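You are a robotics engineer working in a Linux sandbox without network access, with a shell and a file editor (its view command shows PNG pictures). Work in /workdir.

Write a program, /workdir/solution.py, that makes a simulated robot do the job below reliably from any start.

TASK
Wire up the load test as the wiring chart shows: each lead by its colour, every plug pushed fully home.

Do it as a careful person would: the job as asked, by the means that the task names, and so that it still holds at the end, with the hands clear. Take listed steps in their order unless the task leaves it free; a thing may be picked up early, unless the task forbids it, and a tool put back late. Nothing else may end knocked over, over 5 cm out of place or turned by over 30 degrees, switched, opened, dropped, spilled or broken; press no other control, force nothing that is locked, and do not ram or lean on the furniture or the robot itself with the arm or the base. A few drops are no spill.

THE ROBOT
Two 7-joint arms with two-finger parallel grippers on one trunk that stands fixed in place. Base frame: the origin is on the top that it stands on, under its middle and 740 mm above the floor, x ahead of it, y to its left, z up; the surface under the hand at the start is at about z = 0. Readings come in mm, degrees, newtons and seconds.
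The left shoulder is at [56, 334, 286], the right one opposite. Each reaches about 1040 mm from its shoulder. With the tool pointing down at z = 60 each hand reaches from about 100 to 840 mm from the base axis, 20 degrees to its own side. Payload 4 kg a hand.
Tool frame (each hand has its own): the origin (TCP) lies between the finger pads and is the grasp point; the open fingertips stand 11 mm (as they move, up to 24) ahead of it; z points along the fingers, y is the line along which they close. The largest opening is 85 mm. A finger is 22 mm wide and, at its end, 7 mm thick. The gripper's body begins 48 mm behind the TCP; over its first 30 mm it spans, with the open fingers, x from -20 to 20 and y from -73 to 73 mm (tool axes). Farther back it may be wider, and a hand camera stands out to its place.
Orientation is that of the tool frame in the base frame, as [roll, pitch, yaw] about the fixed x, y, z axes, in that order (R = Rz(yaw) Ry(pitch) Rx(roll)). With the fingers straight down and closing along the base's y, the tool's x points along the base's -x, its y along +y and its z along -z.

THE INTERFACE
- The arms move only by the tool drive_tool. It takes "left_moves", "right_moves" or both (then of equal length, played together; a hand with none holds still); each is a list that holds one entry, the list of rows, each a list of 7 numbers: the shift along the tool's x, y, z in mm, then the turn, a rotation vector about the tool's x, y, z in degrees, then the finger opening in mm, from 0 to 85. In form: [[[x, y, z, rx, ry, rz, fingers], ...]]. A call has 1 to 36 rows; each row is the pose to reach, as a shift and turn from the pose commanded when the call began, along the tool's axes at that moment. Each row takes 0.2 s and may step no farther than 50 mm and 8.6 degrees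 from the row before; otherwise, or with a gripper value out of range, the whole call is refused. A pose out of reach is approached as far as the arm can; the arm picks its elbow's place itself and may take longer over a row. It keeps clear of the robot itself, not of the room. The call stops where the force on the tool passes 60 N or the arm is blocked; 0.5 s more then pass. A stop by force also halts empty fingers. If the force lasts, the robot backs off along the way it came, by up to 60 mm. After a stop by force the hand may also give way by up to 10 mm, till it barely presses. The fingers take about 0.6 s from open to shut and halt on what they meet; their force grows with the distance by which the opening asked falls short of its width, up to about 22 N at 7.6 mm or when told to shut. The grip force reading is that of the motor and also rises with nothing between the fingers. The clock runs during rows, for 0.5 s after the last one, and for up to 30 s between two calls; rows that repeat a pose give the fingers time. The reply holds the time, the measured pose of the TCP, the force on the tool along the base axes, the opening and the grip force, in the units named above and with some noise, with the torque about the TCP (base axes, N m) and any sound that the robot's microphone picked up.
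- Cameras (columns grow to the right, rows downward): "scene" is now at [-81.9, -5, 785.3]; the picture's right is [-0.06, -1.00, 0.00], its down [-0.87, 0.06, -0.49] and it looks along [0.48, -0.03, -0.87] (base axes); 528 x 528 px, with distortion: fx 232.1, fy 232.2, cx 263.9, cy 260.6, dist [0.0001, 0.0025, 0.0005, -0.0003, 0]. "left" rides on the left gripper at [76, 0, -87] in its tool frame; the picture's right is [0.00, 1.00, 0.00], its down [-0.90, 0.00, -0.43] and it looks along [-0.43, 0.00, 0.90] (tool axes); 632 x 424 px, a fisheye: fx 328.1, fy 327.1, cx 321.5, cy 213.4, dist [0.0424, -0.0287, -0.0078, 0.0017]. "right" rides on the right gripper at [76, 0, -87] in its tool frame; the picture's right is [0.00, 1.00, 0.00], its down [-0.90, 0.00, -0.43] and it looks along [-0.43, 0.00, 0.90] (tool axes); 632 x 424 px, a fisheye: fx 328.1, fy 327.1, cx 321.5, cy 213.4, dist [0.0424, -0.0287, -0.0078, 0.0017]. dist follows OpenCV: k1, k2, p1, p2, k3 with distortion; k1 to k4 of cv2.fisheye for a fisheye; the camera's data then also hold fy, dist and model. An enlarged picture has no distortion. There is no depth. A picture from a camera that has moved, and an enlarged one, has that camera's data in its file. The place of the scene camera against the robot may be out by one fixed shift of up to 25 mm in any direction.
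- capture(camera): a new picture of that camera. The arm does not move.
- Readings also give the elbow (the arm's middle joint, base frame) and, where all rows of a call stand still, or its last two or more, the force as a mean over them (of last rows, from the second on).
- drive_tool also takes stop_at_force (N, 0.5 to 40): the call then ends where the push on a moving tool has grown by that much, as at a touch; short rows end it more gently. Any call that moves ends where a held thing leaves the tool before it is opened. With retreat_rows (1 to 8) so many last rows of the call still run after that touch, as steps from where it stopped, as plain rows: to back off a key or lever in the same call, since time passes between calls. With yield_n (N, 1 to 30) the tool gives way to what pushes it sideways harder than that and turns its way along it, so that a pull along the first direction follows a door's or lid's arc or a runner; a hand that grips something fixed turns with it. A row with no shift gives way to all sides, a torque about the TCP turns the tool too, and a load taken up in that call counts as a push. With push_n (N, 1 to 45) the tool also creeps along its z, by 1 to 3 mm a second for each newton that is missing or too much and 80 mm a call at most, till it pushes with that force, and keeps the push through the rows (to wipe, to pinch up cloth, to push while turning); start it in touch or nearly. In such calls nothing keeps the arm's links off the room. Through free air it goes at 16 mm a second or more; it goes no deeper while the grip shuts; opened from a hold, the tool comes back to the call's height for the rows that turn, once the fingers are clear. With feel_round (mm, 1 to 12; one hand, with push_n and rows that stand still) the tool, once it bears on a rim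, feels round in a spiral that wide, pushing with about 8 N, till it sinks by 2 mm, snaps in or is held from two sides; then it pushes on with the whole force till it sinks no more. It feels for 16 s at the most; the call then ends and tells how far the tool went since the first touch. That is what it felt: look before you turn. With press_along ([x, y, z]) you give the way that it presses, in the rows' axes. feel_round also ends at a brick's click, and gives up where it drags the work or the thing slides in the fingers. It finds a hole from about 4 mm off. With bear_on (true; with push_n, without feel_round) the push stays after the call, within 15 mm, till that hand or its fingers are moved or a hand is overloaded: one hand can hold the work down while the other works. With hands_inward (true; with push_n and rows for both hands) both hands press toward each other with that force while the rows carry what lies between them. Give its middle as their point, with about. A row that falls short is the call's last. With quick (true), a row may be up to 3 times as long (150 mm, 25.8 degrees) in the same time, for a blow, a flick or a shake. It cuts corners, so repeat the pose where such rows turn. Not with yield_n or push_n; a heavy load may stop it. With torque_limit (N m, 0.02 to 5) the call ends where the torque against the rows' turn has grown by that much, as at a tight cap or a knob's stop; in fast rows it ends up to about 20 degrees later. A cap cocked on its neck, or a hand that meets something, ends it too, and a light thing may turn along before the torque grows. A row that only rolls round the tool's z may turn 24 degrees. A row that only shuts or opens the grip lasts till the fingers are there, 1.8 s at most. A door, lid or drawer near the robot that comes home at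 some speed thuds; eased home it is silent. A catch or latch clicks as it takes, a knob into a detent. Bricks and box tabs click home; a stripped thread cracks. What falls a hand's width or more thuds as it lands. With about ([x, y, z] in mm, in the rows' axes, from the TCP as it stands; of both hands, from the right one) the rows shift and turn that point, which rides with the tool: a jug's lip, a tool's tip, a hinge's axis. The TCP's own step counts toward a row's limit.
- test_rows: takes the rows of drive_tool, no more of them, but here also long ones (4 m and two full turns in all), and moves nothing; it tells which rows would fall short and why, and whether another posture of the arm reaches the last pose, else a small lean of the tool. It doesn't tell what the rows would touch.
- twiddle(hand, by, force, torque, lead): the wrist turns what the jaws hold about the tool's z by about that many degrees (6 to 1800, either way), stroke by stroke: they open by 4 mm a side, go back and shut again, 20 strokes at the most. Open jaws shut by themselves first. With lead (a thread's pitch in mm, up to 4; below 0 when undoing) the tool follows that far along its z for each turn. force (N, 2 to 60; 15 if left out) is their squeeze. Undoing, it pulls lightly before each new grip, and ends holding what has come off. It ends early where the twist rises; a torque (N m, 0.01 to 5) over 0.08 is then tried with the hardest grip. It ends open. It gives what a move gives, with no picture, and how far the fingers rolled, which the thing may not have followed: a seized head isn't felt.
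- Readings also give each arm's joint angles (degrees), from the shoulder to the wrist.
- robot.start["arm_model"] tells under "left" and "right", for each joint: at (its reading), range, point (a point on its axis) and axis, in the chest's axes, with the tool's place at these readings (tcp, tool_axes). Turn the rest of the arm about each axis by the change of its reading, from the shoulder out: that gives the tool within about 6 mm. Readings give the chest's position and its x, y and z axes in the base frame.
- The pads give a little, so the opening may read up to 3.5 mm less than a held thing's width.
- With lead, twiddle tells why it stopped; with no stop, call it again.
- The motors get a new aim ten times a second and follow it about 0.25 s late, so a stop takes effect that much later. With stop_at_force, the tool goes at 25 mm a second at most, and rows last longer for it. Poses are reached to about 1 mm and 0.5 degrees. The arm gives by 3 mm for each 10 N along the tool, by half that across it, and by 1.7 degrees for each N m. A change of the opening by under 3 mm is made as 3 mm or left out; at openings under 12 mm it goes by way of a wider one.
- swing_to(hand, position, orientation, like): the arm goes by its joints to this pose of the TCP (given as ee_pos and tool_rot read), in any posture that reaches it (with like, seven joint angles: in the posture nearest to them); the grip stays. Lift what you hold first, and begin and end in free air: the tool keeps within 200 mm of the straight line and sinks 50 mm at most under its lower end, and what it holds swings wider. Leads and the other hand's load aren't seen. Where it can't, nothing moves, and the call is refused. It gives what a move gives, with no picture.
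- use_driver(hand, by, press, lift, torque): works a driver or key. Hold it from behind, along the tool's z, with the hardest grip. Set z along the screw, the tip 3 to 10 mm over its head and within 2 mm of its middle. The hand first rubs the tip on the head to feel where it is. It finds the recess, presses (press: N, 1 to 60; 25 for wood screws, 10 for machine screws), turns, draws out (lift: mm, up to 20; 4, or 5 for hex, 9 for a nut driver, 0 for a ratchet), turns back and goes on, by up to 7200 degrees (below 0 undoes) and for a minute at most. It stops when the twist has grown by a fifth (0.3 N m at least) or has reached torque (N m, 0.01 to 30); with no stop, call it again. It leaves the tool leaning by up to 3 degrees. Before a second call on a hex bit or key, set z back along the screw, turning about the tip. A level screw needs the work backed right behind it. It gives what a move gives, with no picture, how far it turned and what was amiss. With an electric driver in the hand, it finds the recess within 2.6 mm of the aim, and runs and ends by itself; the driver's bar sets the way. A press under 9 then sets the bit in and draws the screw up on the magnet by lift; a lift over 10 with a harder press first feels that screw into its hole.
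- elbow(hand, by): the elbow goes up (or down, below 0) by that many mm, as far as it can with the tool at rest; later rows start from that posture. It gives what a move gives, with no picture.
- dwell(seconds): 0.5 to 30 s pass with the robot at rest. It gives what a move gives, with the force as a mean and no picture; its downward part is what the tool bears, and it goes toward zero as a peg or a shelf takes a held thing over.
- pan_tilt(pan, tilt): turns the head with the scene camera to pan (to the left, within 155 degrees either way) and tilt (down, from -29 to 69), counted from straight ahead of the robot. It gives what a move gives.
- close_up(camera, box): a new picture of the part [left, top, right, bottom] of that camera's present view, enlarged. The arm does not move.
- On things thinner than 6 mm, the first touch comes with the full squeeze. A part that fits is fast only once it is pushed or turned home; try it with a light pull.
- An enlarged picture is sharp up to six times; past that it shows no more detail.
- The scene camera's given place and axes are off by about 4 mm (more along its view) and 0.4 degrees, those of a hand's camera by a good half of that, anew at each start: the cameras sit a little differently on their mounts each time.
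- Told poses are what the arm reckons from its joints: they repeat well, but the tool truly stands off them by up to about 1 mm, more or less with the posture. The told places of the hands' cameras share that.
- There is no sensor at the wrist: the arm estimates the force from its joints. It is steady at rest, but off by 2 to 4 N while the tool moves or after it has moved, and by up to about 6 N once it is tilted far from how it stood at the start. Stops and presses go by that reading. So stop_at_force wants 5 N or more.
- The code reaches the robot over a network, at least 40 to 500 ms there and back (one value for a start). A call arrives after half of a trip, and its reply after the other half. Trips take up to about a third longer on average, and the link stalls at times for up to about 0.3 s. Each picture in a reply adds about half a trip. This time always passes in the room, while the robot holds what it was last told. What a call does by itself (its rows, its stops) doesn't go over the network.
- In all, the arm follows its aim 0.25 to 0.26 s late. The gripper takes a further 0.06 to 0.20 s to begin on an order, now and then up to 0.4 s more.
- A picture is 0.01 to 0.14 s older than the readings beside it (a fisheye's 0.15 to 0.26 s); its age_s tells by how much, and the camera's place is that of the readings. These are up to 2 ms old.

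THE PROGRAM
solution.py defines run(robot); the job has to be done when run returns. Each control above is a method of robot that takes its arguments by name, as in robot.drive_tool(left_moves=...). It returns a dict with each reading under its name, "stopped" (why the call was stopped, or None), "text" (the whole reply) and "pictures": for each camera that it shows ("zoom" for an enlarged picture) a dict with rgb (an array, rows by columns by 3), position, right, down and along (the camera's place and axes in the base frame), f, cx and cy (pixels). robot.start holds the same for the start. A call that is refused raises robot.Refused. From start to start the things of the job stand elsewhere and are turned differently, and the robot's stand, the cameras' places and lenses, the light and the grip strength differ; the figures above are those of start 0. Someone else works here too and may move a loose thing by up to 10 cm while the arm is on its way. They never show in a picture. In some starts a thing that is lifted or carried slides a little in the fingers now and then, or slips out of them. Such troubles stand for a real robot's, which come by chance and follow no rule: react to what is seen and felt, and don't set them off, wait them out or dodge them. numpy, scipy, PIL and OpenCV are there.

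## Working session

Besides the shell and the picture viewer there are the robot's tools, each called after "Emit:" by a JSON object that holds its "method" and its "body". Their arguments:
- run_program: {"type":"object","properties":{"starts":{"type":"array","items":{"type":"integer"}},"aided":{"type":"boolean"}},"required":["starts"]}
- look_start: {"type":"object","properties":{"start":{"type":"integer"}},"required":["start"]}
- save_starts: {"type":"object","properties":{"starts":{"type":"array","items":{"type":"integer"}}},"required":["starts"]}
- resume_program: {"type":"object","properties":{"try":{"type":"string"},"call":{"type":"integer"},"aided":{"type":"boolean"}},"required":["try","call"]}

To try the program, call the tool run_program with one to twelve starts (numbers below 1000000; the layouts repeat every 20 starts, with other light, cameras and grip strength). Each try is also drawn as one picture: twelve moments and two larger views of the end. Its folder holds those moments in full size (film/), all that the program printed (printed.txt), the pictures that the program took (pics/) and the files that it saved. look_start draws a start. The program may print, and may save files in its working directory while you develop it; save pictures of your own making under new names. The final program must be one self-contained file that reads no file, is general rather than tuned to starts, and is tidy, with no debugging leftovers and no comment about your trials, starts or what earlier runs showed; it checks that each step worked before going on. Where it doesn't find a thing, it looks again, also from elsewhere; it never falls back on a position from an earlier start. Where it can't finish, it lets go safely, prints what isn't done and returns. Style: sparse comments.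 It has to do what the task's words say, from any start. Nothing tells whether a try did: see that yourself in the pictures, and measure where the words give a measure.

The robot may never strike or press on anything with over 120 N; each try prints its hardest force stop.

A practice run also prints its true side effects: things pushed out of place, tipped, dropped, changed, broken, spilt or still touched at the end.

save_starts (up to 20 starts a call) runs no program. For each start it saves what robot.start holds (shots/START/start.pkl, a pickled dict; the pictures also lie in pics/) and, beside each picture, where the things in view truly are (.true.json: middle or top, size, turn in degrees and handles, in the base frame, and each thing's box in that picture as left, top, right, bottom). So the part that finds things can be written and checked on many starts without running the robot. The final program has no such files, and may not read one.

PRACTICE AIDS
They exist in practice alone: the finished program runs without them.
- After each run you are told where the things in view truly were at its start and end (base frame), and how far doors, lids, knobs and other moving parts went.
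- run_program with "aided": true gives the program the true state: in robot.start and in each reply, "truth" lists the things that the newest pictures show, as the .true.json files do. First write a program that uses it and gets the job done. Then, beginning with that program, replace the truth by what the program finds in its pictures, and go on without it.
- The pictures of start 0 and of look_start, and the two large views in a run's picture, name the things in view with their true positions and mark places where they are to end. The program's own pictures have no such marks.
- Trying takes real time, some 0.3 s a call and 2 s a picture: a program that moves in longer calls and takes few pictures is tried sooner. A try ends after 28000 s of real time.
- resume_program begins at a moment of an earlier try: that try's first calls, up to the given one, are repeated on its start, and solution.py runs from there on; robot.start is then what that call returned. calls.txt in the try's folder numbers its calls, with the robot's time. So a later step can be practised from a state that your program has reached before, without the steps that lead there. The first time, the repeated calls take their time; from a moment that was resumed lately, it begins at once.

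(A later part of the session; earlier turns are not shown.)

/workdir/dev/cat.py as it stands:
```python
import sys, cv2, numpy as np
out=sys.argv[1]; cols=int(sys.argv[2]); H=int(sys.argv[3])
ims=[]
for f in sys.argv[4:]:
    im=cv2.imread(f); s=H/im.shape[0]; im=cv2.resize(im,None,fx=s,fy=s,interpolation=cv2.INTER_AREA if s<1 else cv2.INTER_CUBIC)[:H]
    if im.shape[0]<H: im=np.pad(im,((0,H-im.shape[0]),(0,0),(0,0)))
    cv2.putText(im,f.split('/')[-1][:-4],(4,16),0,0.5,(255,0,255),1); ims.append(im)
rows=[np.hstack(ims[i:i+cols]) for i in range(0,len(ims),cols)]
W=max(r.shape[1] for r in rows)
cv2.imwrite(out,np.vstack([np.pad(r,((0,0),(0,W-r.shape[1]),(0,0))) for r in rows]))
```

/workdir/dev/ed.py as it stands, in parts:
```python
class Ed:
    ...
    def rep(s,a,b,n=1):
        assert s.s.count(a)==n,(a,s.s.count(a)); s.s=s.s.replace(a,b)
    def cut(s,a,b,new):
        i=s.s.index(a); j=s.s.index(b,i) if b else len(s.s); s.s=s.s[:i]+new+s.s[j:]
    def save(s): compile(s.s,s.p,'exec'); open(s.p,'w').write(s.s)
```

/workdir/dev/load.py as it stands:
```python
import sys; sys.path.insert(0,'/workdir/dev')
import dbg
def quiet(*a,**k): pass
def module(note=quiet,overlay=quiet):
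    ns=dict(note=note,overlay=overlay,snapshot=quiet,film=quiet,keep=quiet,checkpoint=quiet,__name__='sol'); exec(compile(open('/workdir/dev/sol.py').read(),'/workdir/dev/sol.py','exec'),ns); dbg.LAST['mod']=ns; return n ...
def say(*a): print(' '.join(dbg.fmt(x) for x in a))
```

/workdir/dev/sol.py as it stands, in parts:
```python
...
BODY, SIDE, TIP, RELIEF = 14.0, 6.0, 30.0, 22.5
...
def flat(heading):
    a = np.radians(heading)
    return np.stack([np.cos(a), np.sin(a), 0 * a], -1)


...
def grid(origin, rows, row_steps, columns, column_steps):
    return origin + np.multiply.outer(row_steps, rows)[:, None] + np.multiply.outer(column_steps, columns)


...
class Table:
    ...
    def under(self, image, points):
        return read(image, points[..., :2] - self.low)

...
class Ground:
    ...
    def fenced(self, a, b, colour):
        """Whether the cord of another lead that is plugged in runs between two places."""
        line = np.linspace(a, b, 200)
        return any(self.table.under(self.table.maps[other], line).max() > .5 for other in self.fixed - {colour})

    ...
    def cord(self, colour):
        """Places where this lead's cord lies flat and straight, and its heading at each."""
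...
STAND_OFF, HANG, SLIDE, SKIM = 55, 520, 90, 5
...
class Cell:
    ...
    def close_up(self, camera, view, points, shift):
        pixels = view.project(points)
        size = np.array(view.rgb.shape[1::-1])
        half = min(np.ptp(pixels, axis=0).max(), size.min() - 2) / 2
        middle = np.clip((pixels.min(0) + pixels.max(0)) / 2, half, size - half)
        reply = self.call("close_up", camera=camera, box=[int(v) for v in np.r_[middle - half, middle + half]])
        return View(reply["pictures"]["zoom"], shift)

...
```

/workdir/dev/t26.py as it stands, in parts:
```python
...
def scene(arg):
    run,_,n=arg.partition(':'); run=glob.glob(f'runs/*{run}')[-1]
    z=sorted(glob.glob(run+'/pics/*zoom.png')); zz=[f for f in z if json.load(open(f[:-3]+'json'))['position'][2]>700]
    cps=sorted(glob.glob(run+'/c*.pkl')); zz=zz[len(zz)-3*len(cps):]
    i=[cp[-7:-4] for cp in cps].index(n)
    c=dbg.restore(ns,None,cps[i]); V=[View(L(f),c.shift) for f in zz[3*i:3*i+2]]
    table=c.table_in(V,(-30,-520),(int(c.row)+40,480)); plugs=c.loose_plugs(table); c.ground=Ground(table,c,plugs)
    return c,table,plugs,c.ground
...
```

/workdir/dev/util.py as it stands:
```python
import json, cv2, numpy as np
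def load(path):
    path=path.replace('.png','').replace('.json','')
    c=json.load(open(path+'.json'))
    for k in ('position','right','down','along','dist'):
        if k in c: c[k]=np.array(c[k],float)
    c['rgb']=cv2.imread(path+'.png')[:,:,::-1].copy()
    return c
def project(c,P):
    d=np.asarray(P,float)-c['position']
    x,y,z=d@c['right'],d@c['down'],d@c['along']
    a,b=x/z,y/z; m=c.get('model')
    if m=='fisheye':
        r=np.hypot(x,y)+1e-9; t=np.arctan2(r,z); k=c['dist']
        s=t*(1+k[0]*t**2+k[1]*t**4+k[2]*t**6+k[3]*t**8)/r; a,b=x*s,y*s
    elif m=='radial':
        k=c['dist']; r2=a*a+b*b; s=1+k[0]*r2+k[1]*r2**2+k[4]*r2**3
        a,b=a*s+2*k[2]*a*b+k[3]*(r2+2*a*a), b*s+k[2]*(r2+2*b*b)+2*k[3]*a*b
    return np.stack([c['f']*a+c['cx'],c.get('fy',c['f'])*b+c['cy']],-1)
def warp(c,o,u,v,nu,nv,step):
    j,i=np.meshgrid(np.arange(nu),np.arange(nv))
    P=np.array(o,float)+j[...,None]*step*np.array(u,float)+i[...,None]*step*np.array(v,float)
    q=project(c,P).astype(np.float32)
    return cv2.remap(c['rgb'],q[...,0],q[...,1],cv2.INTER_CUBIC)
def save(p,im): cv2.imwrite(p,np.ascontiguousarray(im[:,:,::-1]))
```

```bash
cd /workdir; grep -n "" runs/027_start197/calls.txt | sed -n 262,310p | cut -c1-200; ls runs/027_start197/pics | grep png | tail -20; cat dev/dbg.py
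```

```text
262:262 661.5 s close_up
263:263 663.2 s drive_tool
264:264 663.3 s close_up
265:265 664.6 s drive_tool
266:266 665.6 s drive_tool
267:267 669.1 s drive_tool
268:268 672.3 s drive_tool
269:269 673.5 s drive_tool
270:270 675.2 s drive_tool
271:271 679.3 s swing_to
272:272 679.3 s close_up
273:273 679.4 s close_up
274:274 679.5 s close_up
275:275 688.2 s swing_to
276:276 689.6 s drive_tool
277:277 689.6 s close_up
278:278 691.2 s drive_tool
279:279 693.2 s drive_tool
280:280 694.6 s drive_tool
281:281 694.6 s close_up
282:282 701.6 s drive_tool
283:283 704.5 s drive_tool
284:284 704.6 s close_up
285:285 706.3 s drive_tool
286:286 706.4 s close_up
287:287 707.7 s drive_tool
288:288 708.6 s drive_tool
289:289 712.1 s drive_tool
290:290 715.1 s drive_tool
291:291 719.7 s drive_tool
292:292 721.2 s drive_tool
293:293 723.0 s drive_tool
294:294 725.2 s drive_tool
295:295 728.7 s swing_to
296:296 728.8 s close_up
297:297 728.9 s close_up
298:298 729.0 s close_up
268_zoom.png
272_zoom.png
277_zoom.png
285_zoom.png
286_zoom.png
287_zoom.png
290_zoom.png
294_zoom.png
300_zoom.png
302_zoom.png
310_zoom.png
311_zoom.png
312_zoom.png
316_zoom.png
320_zoom.png
323_zoom.png
325_zoom.png
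336_zoom.png
337_zoom.png
338_zoom.png
import time, json, pickle, cv2, numpy as np
LOG=[None]; CALLS=[0]; T0=time.time(); LAST={}
def fmt(v):
    if isinstance(v,np.ndarray) and v.ndim==0: v=float(v)
    if isinstance(v,np.ndarray): return '['+' '.join(fmt(x) for x in v)+']'
    if isinstance(v,(float,np.floating)): return '%.2f'%v if abs(v)<1 else '%.1f'%v
    if isinstance(v,(list,tuple)): return '('+' '.join(fmt(x) for x in v)+')'
    return str(v)
def note(*a):
    with open('log.txt','a') as f: f.write('%03d '%CALLS[0]+' '.join(fmt(x) for x in a)+'\n')
def overlay(view,at,axes):
    import sys
    sol=LAST['mod']; m=sol['outline'](view,at,axes); im=np.uint8(view.rgb).copy()
    cs,_=cv2.findContours(m,cv2.RETR_EXTERNAL,cv2.CHAIN_APPROX_NONE); cv2.drawContours(im,cs,-1,(255,0,255),1)
    cv2.circle(im,tuple(int(v) for v in view.project(at+30*axes[:,0])),3,(0,255,255),-1)
    cv2.imwrite('o%03d.jpg'%CALLS[0],im[:,:,::-1])
    T=LAST.get('truth')
    if T:
        P=[np.array(t['centre']) for t in T if 'plug' in t['name']]
        if P: c=at+3*axes[:,0]; t=min((t for t in T if 'plug' in t['name']),key=lambda t:np.linalg.norm(t['centre']-c)); note('   err',c-t['centre'],'pitch',round(float(abs(np.degrees(np.arcsin(axes[2,0]))))),abs(90-t['tilt']))
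def snapshot(table,plugs):
    im=np.uint8(np.clip(table.rgb*150,0,255)).copy()
    for p in plugs:
        a=(p.at[:2]-table.low)[::-1]; d=np.array([np.sin(np.radians(p.heading)),np.cos(np.radians(p.heading))])
        cv2.line(im,tuple(int(v) for v in a+18*d),tuple(int(v) for v in a+40*d),(255,0,255),1)
    cv2.imwrite('t%03d.jpg'%CALLS[0],im[::-1,::-1,::-1])
def keep(d):
    d['truth']=LAST.get('truth'); pickle.dump(d,open('k%03d.pkl'%CALLS[0],'wb'))
def checkpoint(c):
    D={k:v for k,v in c.__dict__.items() if k not in('robot','arms','eye','state','setbacks','ground')}
    D['setbacks']=[(tuple(p),tuple(g)) for p,g in c.setbacks]
    pickle.dump(dict(D=D,eye=(c.eye.picture,c.eye.position),state={k:v for k,v in c.state.items() if k not in('pictures','truth')},
        arms=[{k:v for k,v in a.__dict__.items() if k!='cell'} for a in c.arms]),open('c%03d.pkl'%CALLS[0],'wb'))
def restore(ns,robot,path):
    d=pickle.load(open(path,'rb')); c=object.__new__(ns['Cell']); c.__dict__.update(d['D']); c.robot=robot; c.state=d['state']
    c.setbacks=[(ns['Plug'](*p),ns['PINCH'] if tuple(g)==(0,0,0,0) else ns['Grip'](*g)) for p,g in c.setbacks]
    c.eye=ns['View'](d['eye'][0]); c.eye.position=d['eye'][1]; c.arms=[]
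    for a in d['arms']:
        arm=object.__new__(ns['Arm']); arm.__dict__.update(a); arm.cell=c; c.arms.append(arm)
    if 'tries' not in d['D']:
        c.tries=ns['Counter'](); c.surveyed=c.sockets.copy(); c.row=np.percentile(c.sockets[:,0],80); c.tops=None
    CALLS[0]=int(path[-7:-4]); return c
def film(cell):
    pass
class Proxy:
    def __init__(s,r): s._r=r; s.start=r.start; s.Refused=r.Refused
    def __getattr__(s,name):
        f=getattr(s._r,name)
        def call(**kw):
            CALLS[0]+=1
            r=f(**kw)
            h=kw.get('hand') or ('left' if 'left_moves' in kw else 'right' if 'right_moves' in kw else None)
            T=r.get('truth')
            if T is not None and name in('close_up','capture'): LAST['truth']=T['things'] if isinstance(T,dict) else T
            if h:
                extra=[l[:170] for l in r['text'].split('\n') if not l.startswith(('clock','left_','right_','chest','head','stops so far','left joints','right joints'))]
                o={k:v for k,v in kw.items() if k in('stop_at_force','push_n','feel_round')}
                with open('moves.txt','a') as g: g.write('%03d %.0f %s %s %s F%s g%.1f q%s el%s %s %s\n'%(CALLS[0],r['clock'],name[:5],h[0],fmt(np.array(r[h+'_ee_pos'])),fmt(np.array(r[h+'_wrist_force'])),r[h+'_finger_gap'],np.int32(r[h+'_joint angles']),np.int32(r[h+'_elbow']),o or '',extra or ''))
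            return r
        return call
def launch(robot,path='/workdir/dev/sol.py',entry=None):
    import traceback, shutil
    shutil.copy(path,'sol_used.py')
    ns=dict(note=note,overlay=overlay,snapshot=snapshot,film=film,keep=keep,checkpoint=checkpoint,__name__='sol'); exec(compile(open(path).read(),'sol.py','exec'),ns); LAST['mod']=ns
    try: (entry or (lambda ns,r: ns['run'](r)))(ns,Proxy(robot))
    except Exception: traceback.print_exc(limit=-3); note(traceback.format_exc())
    note('real',time.time()-T0)
def auto(robot,tweak=None):
    if robot.start['clock']<1: return launch(robot)
    import glob
    best=None
    for f in glob.glob('/workdir/runs/*/c[0-9]*.pkl'):
        s=pickle.load(open(f,'rb'))['state']; d=abs(s['clock']-robot.start['clock'])
        if best is None or d<best[0]: best=(d,f)
    note('resume',*best)
    def entry(ns,r):
        c=restore(ns,r,best[1]); c.state={**c.state,**{k:v for k,v in robot.start.items() if k!='pictures'}}
        if tweak: tweak(ns,c)
        print(c.wire())
    launch(robot,entry=entry)
def biased(robot,biases,limit=99):
    def entry(ns,r):
        f=ns['carried_hold']; n=[0]
        def g(view,pose,hold,colour):
            h=f(view,pose,hold,colour)
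            if h is None: return h
            b=biases[n[0]%len(biases)]; n[0]+=1; note('bias',b)
            level=ns['attitude'](0,-h.tilt); tilt=h.tilt+b[0]
            tip=h.at+level@(30,0,b[1])
            return ns['Hold'](tip-30*ns['attitude'](0,-tilt)[:,0],tilt)
        ns['carried_hold']=g
        ns['PATIENCE']=limit-10
        ns['run'](r)
    launch(robot,entry=entry)
```

```bash
cd /workdir; P=runs/027_start197/pics; python3 dev/cat.py /tmp/c.jpg 4 450 $P/310_zoom.png $P/311_zoom.png $P/316_zoom.png $P/320_zoom.png $P/323_zoom.png $P/325_zoom.png $P/336_zoom.png $P/337_zoom.png; ls -la /tmp/c.jpg
```

```text
-rw-r--r-- 1 agent agent 354132 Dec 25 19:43 /tmp/c.jpg
```

View /tmp/c.jpg

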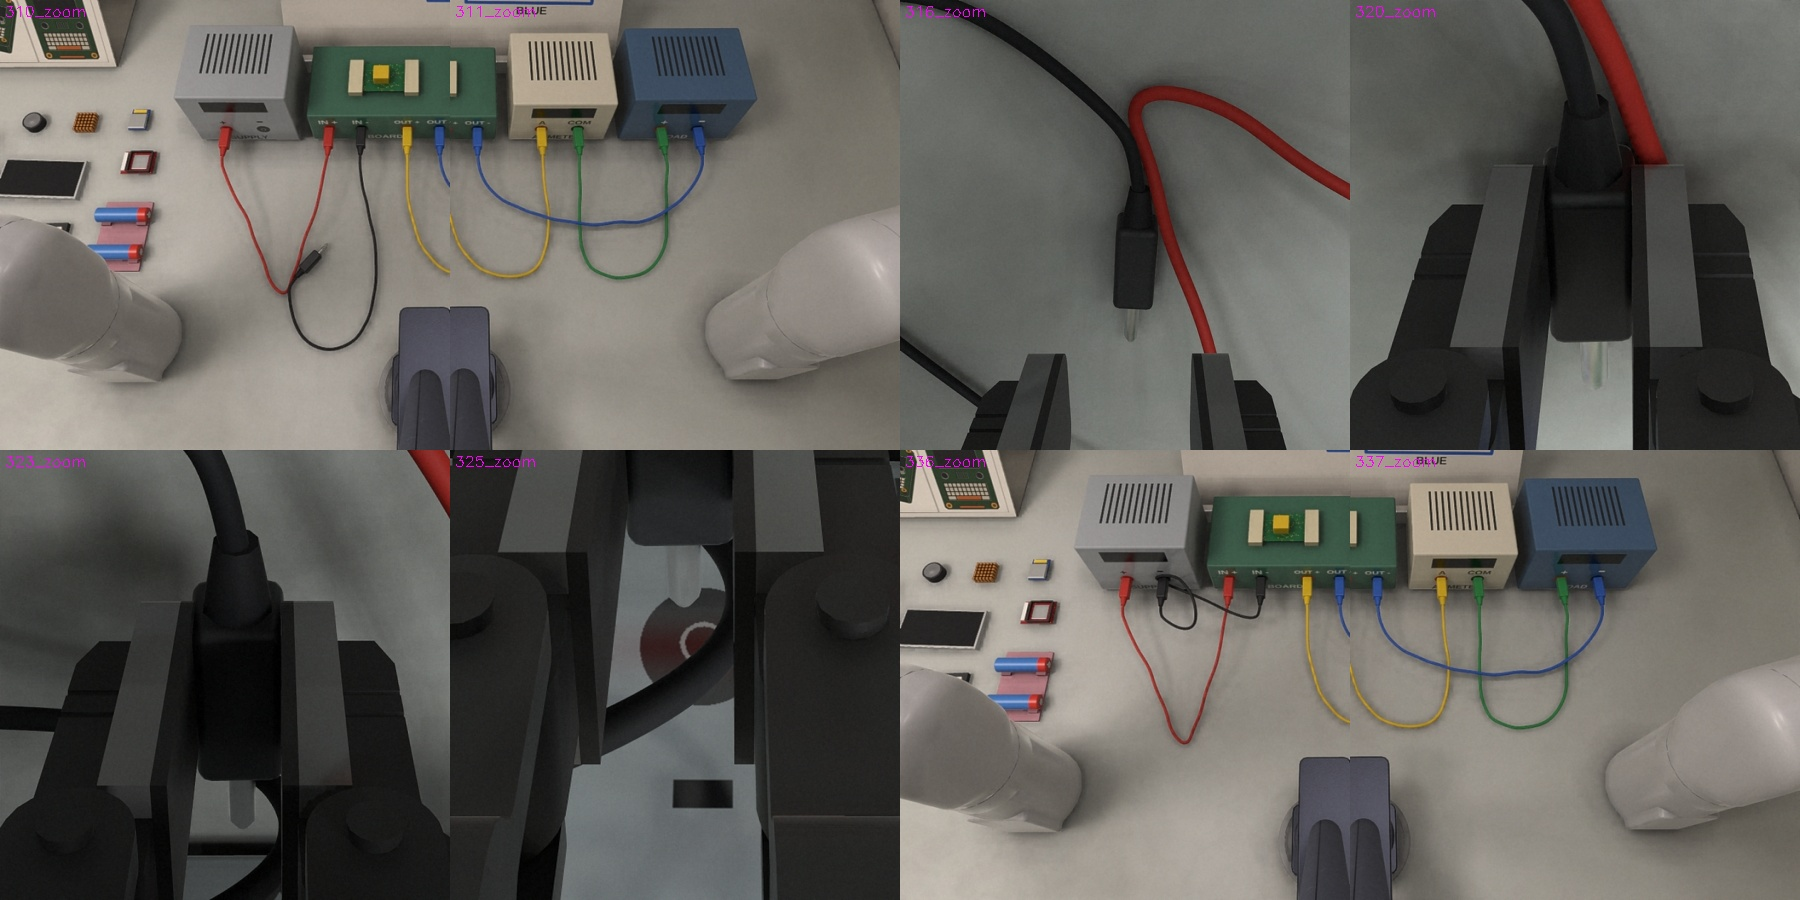

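```bash
cd /workdir; grep -h PLAN runs/02[0-6]_*/log.txt | grep -v "slide 0 " | wc -l;  grep -h PLAN runs/02[0-6]_*/log.txt | wc -l; for f in runs/02[0-6]_*/log.txt; do grep PLAN $f | grep -v "slide 0 " | sed "s#^#${f:5:12} #" | cut -c1-200; done | head -60
cat > solution.py <<'E'
def run(robot):
    robot.close_up(camera="left", box=[200,130,440,370])
    robot.close_up(camera="right", box=[200,130,440,370])
    robot.close_up(camera="scene", box=[130,180,330,380])
E
```

```text
39
412
021_start124 237 PLAN right (black [287.2 109.4 6.0] 36.0 0.92) (-10 11 2.5 0.50) 1 0 [73.2 92.1 0.00] slide 40 4.5
021_start130 229 PLAN right (blue [256.6 189.9 6.0] 72.0 0.88) (-20 11 2.5 0.50) 9 -28 [83.3 -94.1 0.00] slide 90 2.7
021_start130 294 PLAN left (blue [259.4 206.0 6.0] 84.0 0.90) (0 17 2.5 0.50) 5 0 [77.4 -198.0 0.00] slide 50 5.4
021_start130 307 PLAN left (blue [260.8 206.9 6.0] 78.0 0.87) (20 24 2.5 0.50) 5 0 [77.4 -198.0 0.00] slide 90 5.0
021_start135 121 PLAN right (red [229.0 -93.0 6.0] -90.0 0.89) (0 11 2.5 0.50) 0 10 [176.0 93.4 0.00] slide 90 1.3
021_start137 232 PLAN left (black [172.0 -196.0 6.0] -84.0 0.77) (20 11 2.5 0.50) 1 28 [93.7 -95.3 0.00] slide 90 2.4
023_start141 191 PLAN right (red [265.0 -144.0 6.0] -90.0 0.92) (0 11 2.5 4.2) 0 0 [68.7 107.8 0.00] slide 90 1.8
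023_start141 220 PLAN right (yellow [185.6 224.0 6.0] 78.0 0.94) (-10 17 2.5 4.2) 4 0 [76.6 -154.8 0.00] slide 90 2.2
023_start141 266 PLAN right (red [265.0 -147.0 6.0] -90.0 0.94) (-20 17 2.5 4.2) 0 0 [68.7 107.8 0.00] slide 90 4.0
023_start146 233 PLAN right (black [221.4 158.0 6.0] 96.0 0.76) (-40 17 2.5 0.50) 3 0 [80.8 223.1 0.00] slide 90 4.7
023_start146 278 PLAN right (black [206.5 -31.3 6.0] -42.0 0.83) (0 11 2.5 4.2) 3 0 None slide 90 1.8
023_start151 234 PLAN left (black [217.8 -152.9 6.0] -78.0 0.89) (20 11 2.5 0.50) 1 28 [82.9 96.4 0.00] slide 90 2.4
023_start156 211 PLAN right (yellow [197.6 318.0 6.0] 78.0 0.93) (-10 17 2.5 4.2) 6 0 [70.3 199.2 0.00] slide 90 2.2
023_start157 302 PLAN right (black [171.8 48.1 6.0] -78.0 0.69) (0 11 2.5 0.50) 3 0 None slide 90 1.0
023_start157 311 PLAN right (black [172.4 49.0 6.0] -78.0 0.77) (-20 17 2.5 0.50) 3 0 None slide 90 3.2
023_start157 320 PLAN right (black [174.7 40.6 6.0] -72.0 0.68) (0 24 2.5 0.50) 3 0 None slide 90 5.2
024_start161 083 PLAN left (green [312.0 192.7 6.0] 60.0 0.97) (-10 17 2.5 0.50) 7 0 [72.1 -220.2 0.00] slide 0/-24 0.88
024_start161 107 PLAN left (green [152.0 -165.0 6.0] -12.0 0.98) (0 11 2.5 0.50) 8 0 None slide 0/-24 0.50
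024_start161 190 PLAN right (red [265.0 -140.0 6.0] -90.0 0.92) (0 11 2.5 4.2) 0 0 [70.6 107.5 0.00] slide 90/66 2.3
024_start162 207 PLAN left (green [268.0 166.0 6.0] 60.0 0.92) (0 11 2.5 4.2) 8 0 [123.8 82.5 0.00] slide 80 2.5
024_start162 231 PLAN left (green [186.7 41.0 6.0] 48.0 0.94) (0 17 2.5 0.50) 7 0 None slide 0/-24 0.92
024_start162 256 PLAN right (red [286.0 247.0 6.0] 48.0 0.99) (10 17 6 4.2) 0 0 [70.1 116.5 0.00] slide 0/-24 3.5
024_start162 291 PLAN right (red [295.0 158.4 6.0] 6.0 0.97) (-10 17 2.5 0.50) 2 0 None slide 0/-24 0.86
024_start163 157 PLAN left (blue [165.3 -135.5 6.0] -48.0 0.99) (0 11 2.5 0.50) 9 0 None slide 0/-16 0.50
024_start164 051 PLAN right (red [159.8 94.6 6.0] -54.0 0.96) (0 17 2.5 0.50) 2 0 None slide 0/-24 1.2
024_start164 098 PLAN left (blue [168.7 -124.0 6.0] -30.0 0.99) (10 11 2.5 0.50) 9 0 None slide 0/-24 0.62
024_start165 119 PLAN right (red [238.0 -73.0 6.0] -108.0 0.93) (0 11 2.5 0.50) 0 0 [69.0 107.6 0.00] slide 0/-24 0.50
024_start165 143 PLAN right (red [185.0 85.5 6.0] -60.0 0.92) (0 11 2.5 4.2) 2 0 None slide 0/-24 1.3
024_start166 178 PLAN left (green [166.0 -77.0 6.0] 42.0 0.97) (0 11 2.5 0.50) 7 0 None slide 0/-24 0.50
024_start167 071 PLAN left (green [170.0 -90.0 6.0] 42.0 0.88) (0 17 2.5 0.50) 7 0 None slide 0/-24 0.75
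024_start169 072 PLAN right (red [166.8 87.2 6.0] -24.0 0.97) (0 11 2.5 0.50) 2 0 None slide 0/-24 0.50
024_start169 096 PLAN right (yellow [186.0 257.0 6.0] 72.0 0.91) (-10 11 2.5 0.50) 6 -10 [67.8 154.4 0.00] slide 0/-24 0.98
024_start169 121 PLAN right (yellow [170.7 93.0 6.0] 30.0 0.90) (-20 11 2.5 0.50) 4 0 None slide 0/-8 0.99
024_start177 082 PLAN right (red [122.0 -68.0 6.0] -114.0 0.98) (-20 24 2.5 0.50) 2 0 None slide 0/-24 1.5
024_start177 128 PLAN right (black [162.0 -42.0 6.0] -48.0 0.98) (-10 11 2.5 0.50) 3 0 None slide 0/-8 0.62
024_start177 173 PLAN left (yellow [139.0 -142.0 6.0] -30.0 0.98) (0 11 2.5 0.50) 6 0 None slide 0/-16 0.50
024_start178 049 PLAN right (red [175.0 94.0 6.0] -48.0 0.94) (0 11 2.5 4.2) 2 0 None slide 0/-24 1.3
024_start178 119 PLAN left (green [257.8 157.2 6.0] 114.0 0.84) (-10 11 2.5 0.50) 8 0 [72.9 -92.1 0.00] slide 0/-24 0.62
024_start178 143 PLAN left (green [165.8 -78.2 6.0] 24.0 0.97) (-10 11 2.5 0.50) 7 0 None slide 0/-24 0.62
```

Emit:
{"method": "resume_program", "body": {"try": "027_start197", "call": 282, "aided": true}}

```text
start 197: the program ran to its end; ended at 702 s after 3 calls; force stops 0; side effects: rig black lead a is still touched; picture: runs/028_start197/film.png
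truly, at the start (base frame, mm): red test lead middle [253.0, 11.0, 2.0]; red plug middle [251.0, 226.0, 6.0], turned 76.0 degrees; red plug middle [254.0, -204.0, 6.0], turned 49.0 degrees; black test lead middle [166.0, 18.0, 3.0]; black plug middle [154.0, 232.0, 6.0], turned 133.0 degrees; black plug middle [177.0, -197.0, 6.0], turned -72.0 degrees; yellow test lead middle [71.0, 47.0, 2.0]; yellow plug middle [9.0, 253.0, 6.0], turned 157.0 degrees; yellow plug middle [133.0, -159.0, 6.0], turned 134.0 degrees; green test lead middle [269.0, -115.0, 2.0]; green plug middle [278.0, 100.0, 6.0], turned 47.0 degrees; green plug middle [260.0, -330.0, 6.0], turned 88.0 degrees; blue test lead middle [174.0, -93.0, 2.0]; blue plug middle [197.0, 119.0, 6.0], turned 177.0 degrees; blue plug middle [135.0, -303.0, 6.0], turned 21.0 degrees; wiring chart middle [544.0, -12.0, 133.0], turned -91.0 degrees
truly, at the end (base frame, mm): red test lead middle [196.0, 182.0, 23.0]; red plug middle [307.0, 260.0, 36.0], turned 121.0 degrees; red plug middle [308.0, 125.0, 36.0], turned -96.0 degrees; black test lead middle [168.0, 77.0, 69.0]; black plug middle [219.0, 90.0, 66.0], turned -129.0 degrees; black plug middle [308.0, 83.0, 36.0], turned 31.0 degrees; yellow test lead middle [196.0, -46.0, 17.0]; yellow plug middle [308.0, -103.0, 36.0], turned 110.0 degrees; yellow plug middle [308.0, 23.0, 36.0], turned 135.0 degrees; green test lead middle [196.0, -202.0, 14.0]; green plug middle [308.0, -151.0, 36.0], turned 67.0 degrees; green plug middle [308.0, -261.0, 36.0], turned 91.0 degrees; blue test lead middle [222.0, -164.0, 23.0]; blue plug middle [308.0, -19.0, 36.0], turned 83.0 degrees; blue plug middle [308.0, -309.0, 36.0], turned -90.0 degrees; board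 fixture middle [374.0, 53.0, 44.0], turned -90.0 degrees
```

```bash
cd /workdir; cp dev/final_v7.py solution.py; ls runs/028_start197/pics | grep png | tail -4; python3 dev/cat.py /tmp/c.jpg 3 600 $(ls runs/028_start197/pics/*zoom.png | tail -3); ls runs | grep 159; grep -E "PLAN|FAILED|pushed|AGAIN" runs/*159*/log.txt | cut -c1-170 | tail -50
```

```text
324_zoom.png
325_zoom.png
326_zoom.png
023_start159
037 PLAN left (green [250.0 83.0 6.0] 90.0 0.98) (0 11 2.5 4.2) 8 0 [69.6 -110.2 0.00] slide 0 0.80
053 pushed 11 False 3.5
054 pushed 24 True -4.9
060 PLAN left (green [155.8 -94.6 6.0] 54.0 0.95) (0 11 2.5 4.2) 7 0 None slide 0 0.80
075 pushed 11 False 10.8
077 pushed 18 True -5.8
083 PLAN left (blue [246.4 -283.0 6.0] -78.0 0.96) (20 17 2.5 0.50) 5 0 [72.9 -214.7 0.00] slide 0 0.73
100 pushed 11 False 4.7
101 pushed 24 True -3.6
107 PLAN left (blue [70.4 -178.0 6.0] -78.0 0.99) (0 11 2.5 0.50) 9 -10 None slide 0 0.33
122 pushed 11 False 4.1
123 pushed 24 True -6.7
129 PLAN right (red [273.6 208.7 6.0] 66.0 0.97) (-10 11 2.5 0.50) 2 0 [72.1 219.2 0.00] slide 0 0.12
145 pushed 11 False 6.5
146 pushed 24 True -2.0
152 PLAN right (red [144.5 157.3 6.0] 42.0 0.97) (0 11 2.5 0.50) 0 0 None slide 0 0.00
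167 pushed 11 False 5.7
168 pushed 24 True -3.1
174 PLAN left (yellow [179.2 48.0 6.0] 84.0 0.96) (0 11 2.5 0.50) 6 0 [93.6 94.2 0.00] slide 0 0.00
190 pushed 11 False 4.1
191 pushed 24 True -5.8
197 PLAN left (yellow [172.0 39.0 6.0] 42.0 0.94) (10 11 2.5 0.50) 4 0 None slide 0 0.12
212 pushed 11 False 5.6
213 pushed 24 True -2.6
219 PLAN right (black [322.0 159.0 6.0] 48.0 0.93) (-10 17 2.5 0.50) 1 0 [93.4 -87.1 0.00] slide 0 0.36
235 pushed 11 False 5.4
236 pushed 24 True 2.8
242 PLAN right (black [182.1 -37.4 6.0] -18.0 0.82) (-30 11 2.5 0.50) 3 0 None slide 0 1.1
258 pushed 11 False 5.1
259 pushed 24 False 4.2
261 pushed 28 True 3.0
```

View /tmp/c.jpg

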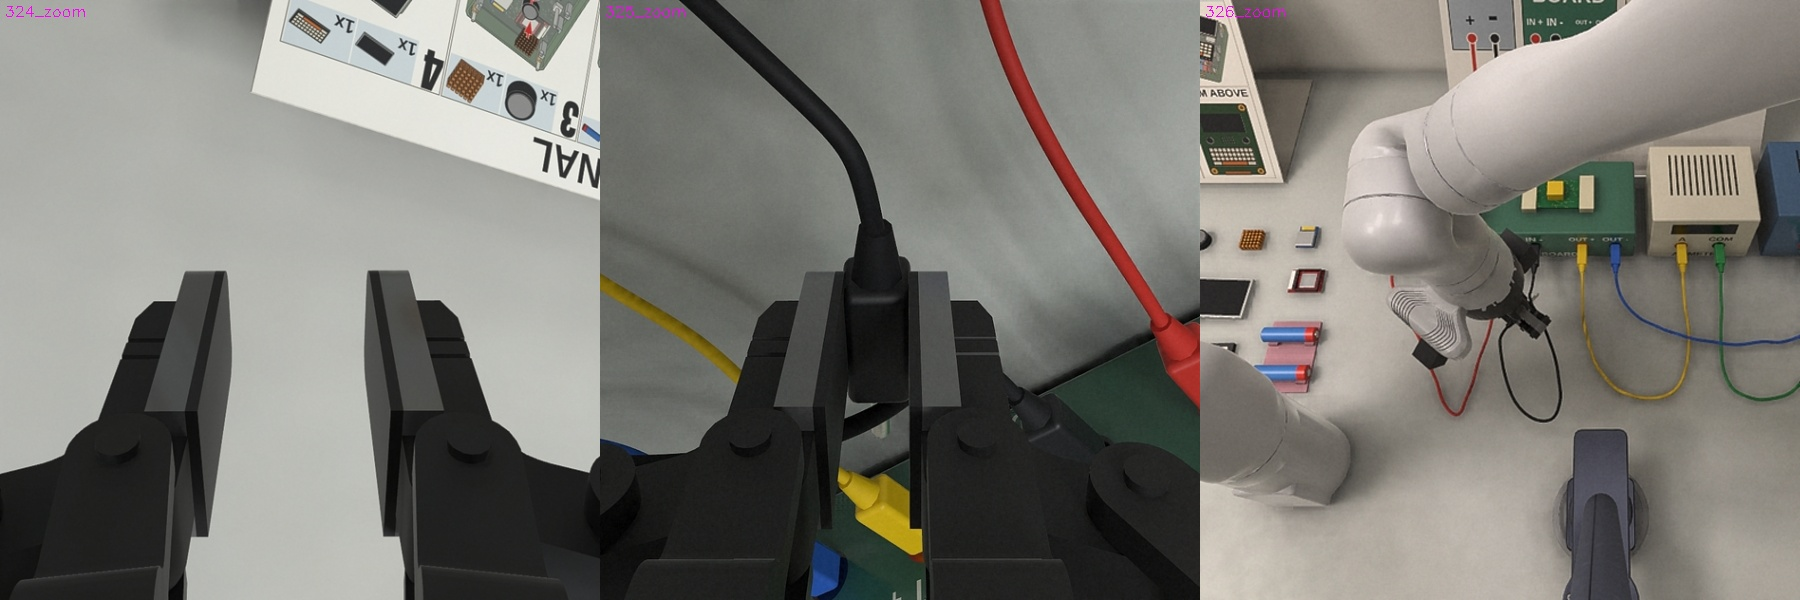

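```bash
cd /workdir; cat dev/ed.py; cat dev/t26.py; cat dev/t11.py; cat dev/brief.py
```

```text
class Ed:
    def __init__(s,p='/workdir/dev/sol.py'): s.p=p; s.s=open(p).read()
    def rep(s,a,b,n=1):
        assert s.s.count(a)==n,(a,s.s.count(a)); s.s=s.s.replace(a,b)
    def cut(s,a,b,new):
        i=s.s.index(a); j=s.s.index(b,i) if b else len(s.s); s.s=s.s[:i]+new+s.s[j:]
    def save(s): compile(s.s,s.p,'exec'); open(s.p,'w').write(s.s)
# why no plan: run:cp colour
import sys,glob,json,time,pickle; sys.path.insert(0,'dev')
from util import load as L
from load import *
ns=module(lambda *a:None); globals().update({k:v for k,v in ns.items() if not k.startswith('__')})
def scene(arg):
    run,_,n=arg.partition(':'); run=glob.glob(f'runs/*{run}')[-1]
    z=sorted(glob.glob(run+'/pics/*zoom.png')); zz=[f for f in z if json.load(open(f[:-3]+'json'))['position'][2]>700]
    cps=sorted(glob.glob(run+'/c*.pkl')); zz=zz[len(zz)-3*len(cps):]
    i=[cp[-7:-4] for cp in cps].index(n)
    c=dbg.restore(ns,None,cps[i]); V=[View(L(f),c.shift) for f in zz[3*i:3*i+2]]
    table=c.table_in(V,(-30,-520),(int(c.row)+40,480)); plugs=c.loose_plugs(table); c.ground=Ground(table,c,plugs)
    return c,table,plugs,c.ground
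if __name__=='__main__':
    c,table,plugs,g=scene(sys.argv[1])
    for p in plugs:
        if p.colour!=sys.argv[2]: continue
        say(p)
        for cost,grip in sorted(g.grips(p)):
            if grip.back>3 or grip.clear>3: continue
            grasp=grip.pose(p); out=[]
            for arm in c.arms:
                out.append((arm.name,ease(arm.side,[grasp]),ease(arm.side,[above(raised(grasp,70),190)]),[c.roll_for(arm,hold_of(grasp,p),s) for s in c.wanting(p.colour)]))
            say(cost,grip,out)
# offline next_step from checkpoints: run, call numbers
import sys,glob,json,time,pickle; sys.path.insert(0,'dev')
from util import load as L
from load import *
def nt(*a):
    if a[0] in('steps','check','search','regret'): say('   ',*a)
ns=module(nt); globals().update({k:v for k,v in ns.items() if not k.startswith('__')})
for arg in sys.argv[1:]:
    run,_,ns_=arg.partition(':'); run=glob.glob(f'runs/*{run}')[-1]
    z=sorted(glob.glob(run+'/pics/*zoom.png')); zz=[f for f in z if json.load(open(f[:-3]+'json'))['position'][2]>700]
    cps=sorted(glob.glob(run+'/c*.pkl')); new='tries' in pickle.load(open(cps[0],'rb'))['D']; per=3 if new else 2
    zz=zz[len(zz)-per*len(cps):]
    for i,cp in enumerate(cps):
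        if ns_ and cp[-7:-4] not in ns_.split(','): continue
        c=dbg.restore(ns,None,cp); V=[View(L(f),c.shift) for f in zz[per*i:per*i+2]]
        c.overview=lambda:V; c.follow_units=lambda:None; c.inspect=lambda s:s in c.done; c.search=lambda p:(say('    search'),p)[1]
        print(cp[9:]); t=time.time(); d=c.next_step()
        if d and d.func.__name__=='connect': p=d.args[0]; say('    ',p.arm.name,p.plug.colour,p.plug.at[:2],p.plug.heading,p.grip,p.socket,'slide',p.slides,'t',time.time()-t)
        elif d: say('    ',d.func.__name__,[a.name if isinstance(a,Arm) else a for a in d.args][:3],d.args[-1][-1] if d.func.__name__=='haul' else '',time.time()-t)
import sys,re
for run in sys.argv[1:]:
    print('==',run.split('/')[-1]); line=''
    for l in open(run+'/log.txt'):
        if not re.match(r'\d\d\d+ ',l):
            if 'Error' in l: line+=' '+l.strip()
            continue
        n,k,*r=l.split(); r=' '.join(r) if r else ''
        nums=re.findall(r'-?\d+\.?\d*',r)
        if k=='PLAN':
            if line: print(line)
            m=re.match(r'(\w)\w+ \((\w{3})\w* \[(\S+) (\S+) \S+ (\S+) \S+ \(([^)]*)\) (\d) (\S+) (\S)',r)
            line='%s %s %s(%.0f,%.0f,%.0f) [%s]>%s%s'%(n,m[1],m[2],float(m[3]),float(m[4]),float(m[5]),' '.join('%g'%float(x) for x in m[6].split()),m[7],'' if m[9]=='N' else 'H')
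            if r.split()[-2]!='0': line+=' slide'+r.split()[-2]
            if float(nums[-1])>3: line+=' c'+nums[-1]
        elif k in('SWEEP','HAUL','SEAT','AGAIN'): print(line); line='%s %s %s'%(n,k,re.sub(r'\.\d+','',r)[:62])
        elif k=='gripped' and not 11.6<float(nums[-1])<12.4: line+=' g'+nums[-1]
        elif k=='pinched': line+=' g'+nums[-1]
        elif k=='lying' and (abs(float(nums[0]))>2.5 or float(nums[-1])<.4 or float(nums[1])>.05): line+=' ly%.0f'%float(nums[0])+('/%s/%s'%tuple(nums[1:]) if float(nums[-1])<.4 or float(nums[1])>.05 else '')
        elif k=='hold' and (max(abs(float(x)) for x in nums[:2])>2.5 or abs(float(nums[2]))>7 or float(nums[-1])<.5): line+=' h(%.0f,%.0f,%.0f)/%s'%(*map(float,nums[:3]),nums[-1])
        elif k=="bias": line+=" B"+r
        elif k=="felt": line+=' f%.0f'%float(nums[0])
        elif k=='pushed': line+=' t%.0f'%float(nums[1]) if nums[0]=='11' and 'True' not in r else ' %s+'%nums[0] if 'True' in r else ' %s:%.0f'%(nums[0],float(nums[1]))
        elif k=='ring' and (float(nums[-1])<.5 or abs(float(nums[3]))>2.5): line+=' ring'+r[1:]
        elif k=='check' and float(nums[1])<.45: line+=' ck%s=%s'%(nums[0],nums[1])
        elif k=='unit' and (max(abs(float(x)) for x in nums[1:])>3 or float(nums[0])<.8): line+=' '+r[:3]+'(%s)'%' '.join('%g'%float(x) for x in nums)
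        elif k in('blocked','hooked'): line+=' %s%.0f'%(k,float(nums[0 if k=='blocked' else 2]))
        elif k in('FAILED','hidden','not','swing','Traceback','search','inspect'): line+=' '+k
        elif k=='real': line+='\nreal '+r
    print(line)
    for l in open(run+'/moves.txt'):
        if 'leant' in l: print(l[:200])
```

```bash
cd /workdir; python3 - <<'E'
import sys; sys.path.insert(0,'dev')
from ed import Ed
e=Ed()
e.cut('    def crossed(self','    def fenced(self','''    def strip(self, plug, back, front):
        return grid(plug.at, flat(plug.heading), np.arange(back, front), flat(plug.heading + 90), np.arange(-3, 4))

    def crossed(self, plug, colours, back, front):
        """Whether a cord runs across this part of the plug's axis. Its own one counts only ahead of its body."""
        strips = [self.strip(plug, max(back, BODY + 5) if each == plug.colour else back, front) for each in colours]
        return sum((self.table.under(self.table.maps[each], strip) > .5).sum()
                   for each, strip in zip(colours, strips)) > 11

    def headway(self, plug):
        """How far the plug can be slid ahead before its pin would pass under a hanging cord."""
        hanging = self.table.under(self.soft, self.strip(plug, TIP + 5, TIP + 5 + SLIDE)).max(1) > 5
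        return int(np.argmax(np.r_[hanging, True]))

''')
e.rep("range(10, SLIDE + 1, 10))","range(10, ground.headway(plug) + 1, 10))")
e.rep("PATIENCE = 30","PATIENCE = 40")
e.save()
E
python3 dev/t11.py 023_start146:277 023_start157:301 024_start161:189 024_start162:206 021_start130:228 023_start141:190,219 021_start135:120 021_start137:231 023_start151:233 023_start156:210 2>&1 | cut -c1-200; ls runs/023_start146/c*.pkl | tr '\n' ' '
```

```text
runs/023_start146/c023.pkl runs/023_start146/c034.pkl runs/023_start146/c059.pkl runs/023_start146/c083.pkl runs/023_start146/c106.pkl runs/023_start146/c128.pkl runs/023_start146/c137.pkl runs/023_start146/c161.pkl runs/023_start146/c184.pkl runs/023_start146/c208.pkl runs/023_start146/c230.pkl runs/023_start146/c239.pkl runs/023_start146/c248.pkl runs/023_start146/c275.pkl runs/023_start146/c297.pkl 
```

```bash
cd /workdir; A="023_start146:230,275 023_start157:299 024_start161:187 024_start162:204 021_start130:226,291 023_start141:188,217 021_start135:118 021_start137:229 023_start151:231 023_start156:208 021_start124:234"; python3 dev/t11.py $A 2>&1 | grep -v regret | cut -c1-200
```

```text
start146/c230.pkl
    steps ((haul 7.0) (connect 7.1) (connect 7.8) (connect 7.9))
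     haul (right (black [228.0 109.0 6.0] 90.0 0) [228.0 109.0 24.0 270.0 0.00 0.00]) [140.2 80.0 38.0 180.0 0.00 0.00] 8.1
start146/c275.pkl
    steps ((haul -4.0) (connect -2.9) (connect -2.7))
     haul (left (black [206.9 -31.4 6.0] 318.0 0.89) [206.9 -31.4 24.0 -42.0 0.00 0.00]) [198.0 70.0 38.0 0.00 0.00 0.00] 3.2
start157/c299.pkl
    steps ((haul -1.7) (connect -0.76))
     haul (right (black [138.0 104.0 6.0] 330.0 0) [138.0 104.0 24.0 -30.0 0.00 0.00]) [97.9 180.0 38.0 0.00 0.00 0.00] 2.7
start161/c187.pkl
    steps ((sweep 0) (connect 4.9) (connect 4.9) (connect 4.9))
     sweep (right red [338.5 213.0 26.3 0.00 30.0 0.00])  5.5
start162/c204.pkl
    steps ((connect 3.5) (connect 3.9) (connect 4.0) (connect 4.1))
     right red [281.0 227.7] 60.0 (-10 11 2.5 0.50) 0 slide () t 6.2
start130/c226.pkl
    steps ((haul 4.0) (connect 6.2) (connect 6.4) (connect 7.9))
     haul (right (blue [256.6 189.9 6.0] 72.0 0.88) [256.6 189.9 24.0 252.0 0.00 0.00]) [178.3 -80.0 38.0 180.0 0.00 0.00] 5.1
start130/c291.pkl
    steps ((haul 6.5) (connect 6.7) (connect 6.9) (connect 8.0))
     haul (right (blue [259.4 206.0 6.0] 84.0 0.90) [259.4 206.0 24.0 264.0 0.00 0.00]) [258.3 30.0 38.0 180.0 0.00 0.00] 3.6
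start141/c188.pkl
    steps ((sweep 0) (connect 5.2) (connect 5.2) (connect 5.3))
     sweep (right red [332.5 207.0 26.3 0.00 30.0 0.00])  3.8
start141/c217.pkl
    steps ((connect 5.2) (connect 5.2) (connect 5.3) (connect 5.3))
     right yellow [185.6 224.0] 78.0 (-10 17 2.5 4.2) 4 slide (0 90 66) t 5.0
start135/c118.pkl
    steps ((sweep -2) (connect 2.5) (connect 3.9) (haul 4.0))
     sweep (right red [258.5 203.0 26.3 0.00 30.0 0.00])  5.9
start137/c229.pkl
    steps ((connect 5.0) (connect 6.2) (connect 6.7) (connect 9.3))
     left black [171.2 -190.0] -84.0 (20 11 2.5 0.50) 1 slide (0 90 66) t 3.5
start151/c231.pkl
    steps ((haul 4.0) (connect 6.2) (connect 6.4) (connect 7.0))
     haul (right (black [163.0 218.0 6.0] 80.0 0) [163.0 218.0 24.0 260.0 0.00 0.00]) [180.9 130.0 38.0 180.0 0.00 0.00] 4.4
start156/c208.pkl
    steps ((connect 5.0) (connect 5.1))
     right yellow [197.6 318.0] 78.0 (-10 17 2.5 4.2) 6 slide (0 90 66) t 2.2
start124/c234.pkl
    steps ((connect 4.9) (connect 5.1) (connect 5.8) (haul 6.0))
     right black [287.0 109.0] 36.0 (-10 11 2.5 0.50) 1 slide (0 40) t 7.6
```

```bash
cd /workdir; cat > dev/t30.py <<'E'
import sys; sys.path.insert(0,'dev'); 
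from t26 import *
ims=[]
for arg in sys.argv[1:]:
    c,table,plugs,g=scene(arg)
    im=np.uint8(np.clip(table.rgb*150,0,255)).copy()
    im[g.soft>5]=(im[g.soft>5]*.3+np.array([255,0,255])*.7).astype(np.uint8)
    for p in plugs:
        if g.crossed(p,g.fixed,-50,BODY):
            h=g.headway(p); say(arg,p,h)
            a=(p.at[:2]-table.low)[::-1]; d=flat(p.heading)[1::-1]
            cv2.line(im,tuple(int(v) for v in a+30*d),tuple(int(v) for v in a+(30+h)*d),(0,255,255),1)
            cv2.circle(im,tuple(int(v) for v in a),18,(0,255,255),1)
    im=np.ascontiguousarray(im[::-1,::-1,::-1][:380,80:900]); cv2.putText(im,arg,(4,16),0,.6,(255,0,255),2); ims.append(cv2.resize(im,(820,380)))
while len(ims)%2: ims.append(ims[0]*0)
cv2.imwrite('/tmp/c.jpg',np.vstack([np.hstack(ims[i:i+2]) for i in range(0,len(ims),2)]))
E
python3 dev/t30.py 023_start146:230 023_start146:275 023_start157:299 024_start162:204 021_start130:226 021_start130:291 023_start151:231 021_start135:118
```

```text
023_start146:230 (black [221.3 155.8 6.0] 102.0 0.73) 90
023_start146:275 (black [206.9 -31.4 6.0] 318.0 0.89) 46
023_start157:299 (black [171.4 50.0 6.0] 282.0 0.66) 90
024_start162:204 (green [268.0 166.0 6.0] 60.0 0.92) 77
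024_start162:204 (green [260.2 -249.9 6.0] 258.0 0.80) 90
021_start130:226 (blue [256.6 189.9 6.0] 72.0 0.88) 38
021_start130:226 (blue [231.0 -232.0 6.0] 270.0 0.85) 90
021_start130:291 (blue [259.4 206.0 6.0] 84.0 0.90) 21
023_start151:231 (black [218.4 -153.0 6.0] 282.0 0.96) 36
021_start135:118 (red [229.0 -93.0 6.0] 270.0 0.89) 41
```

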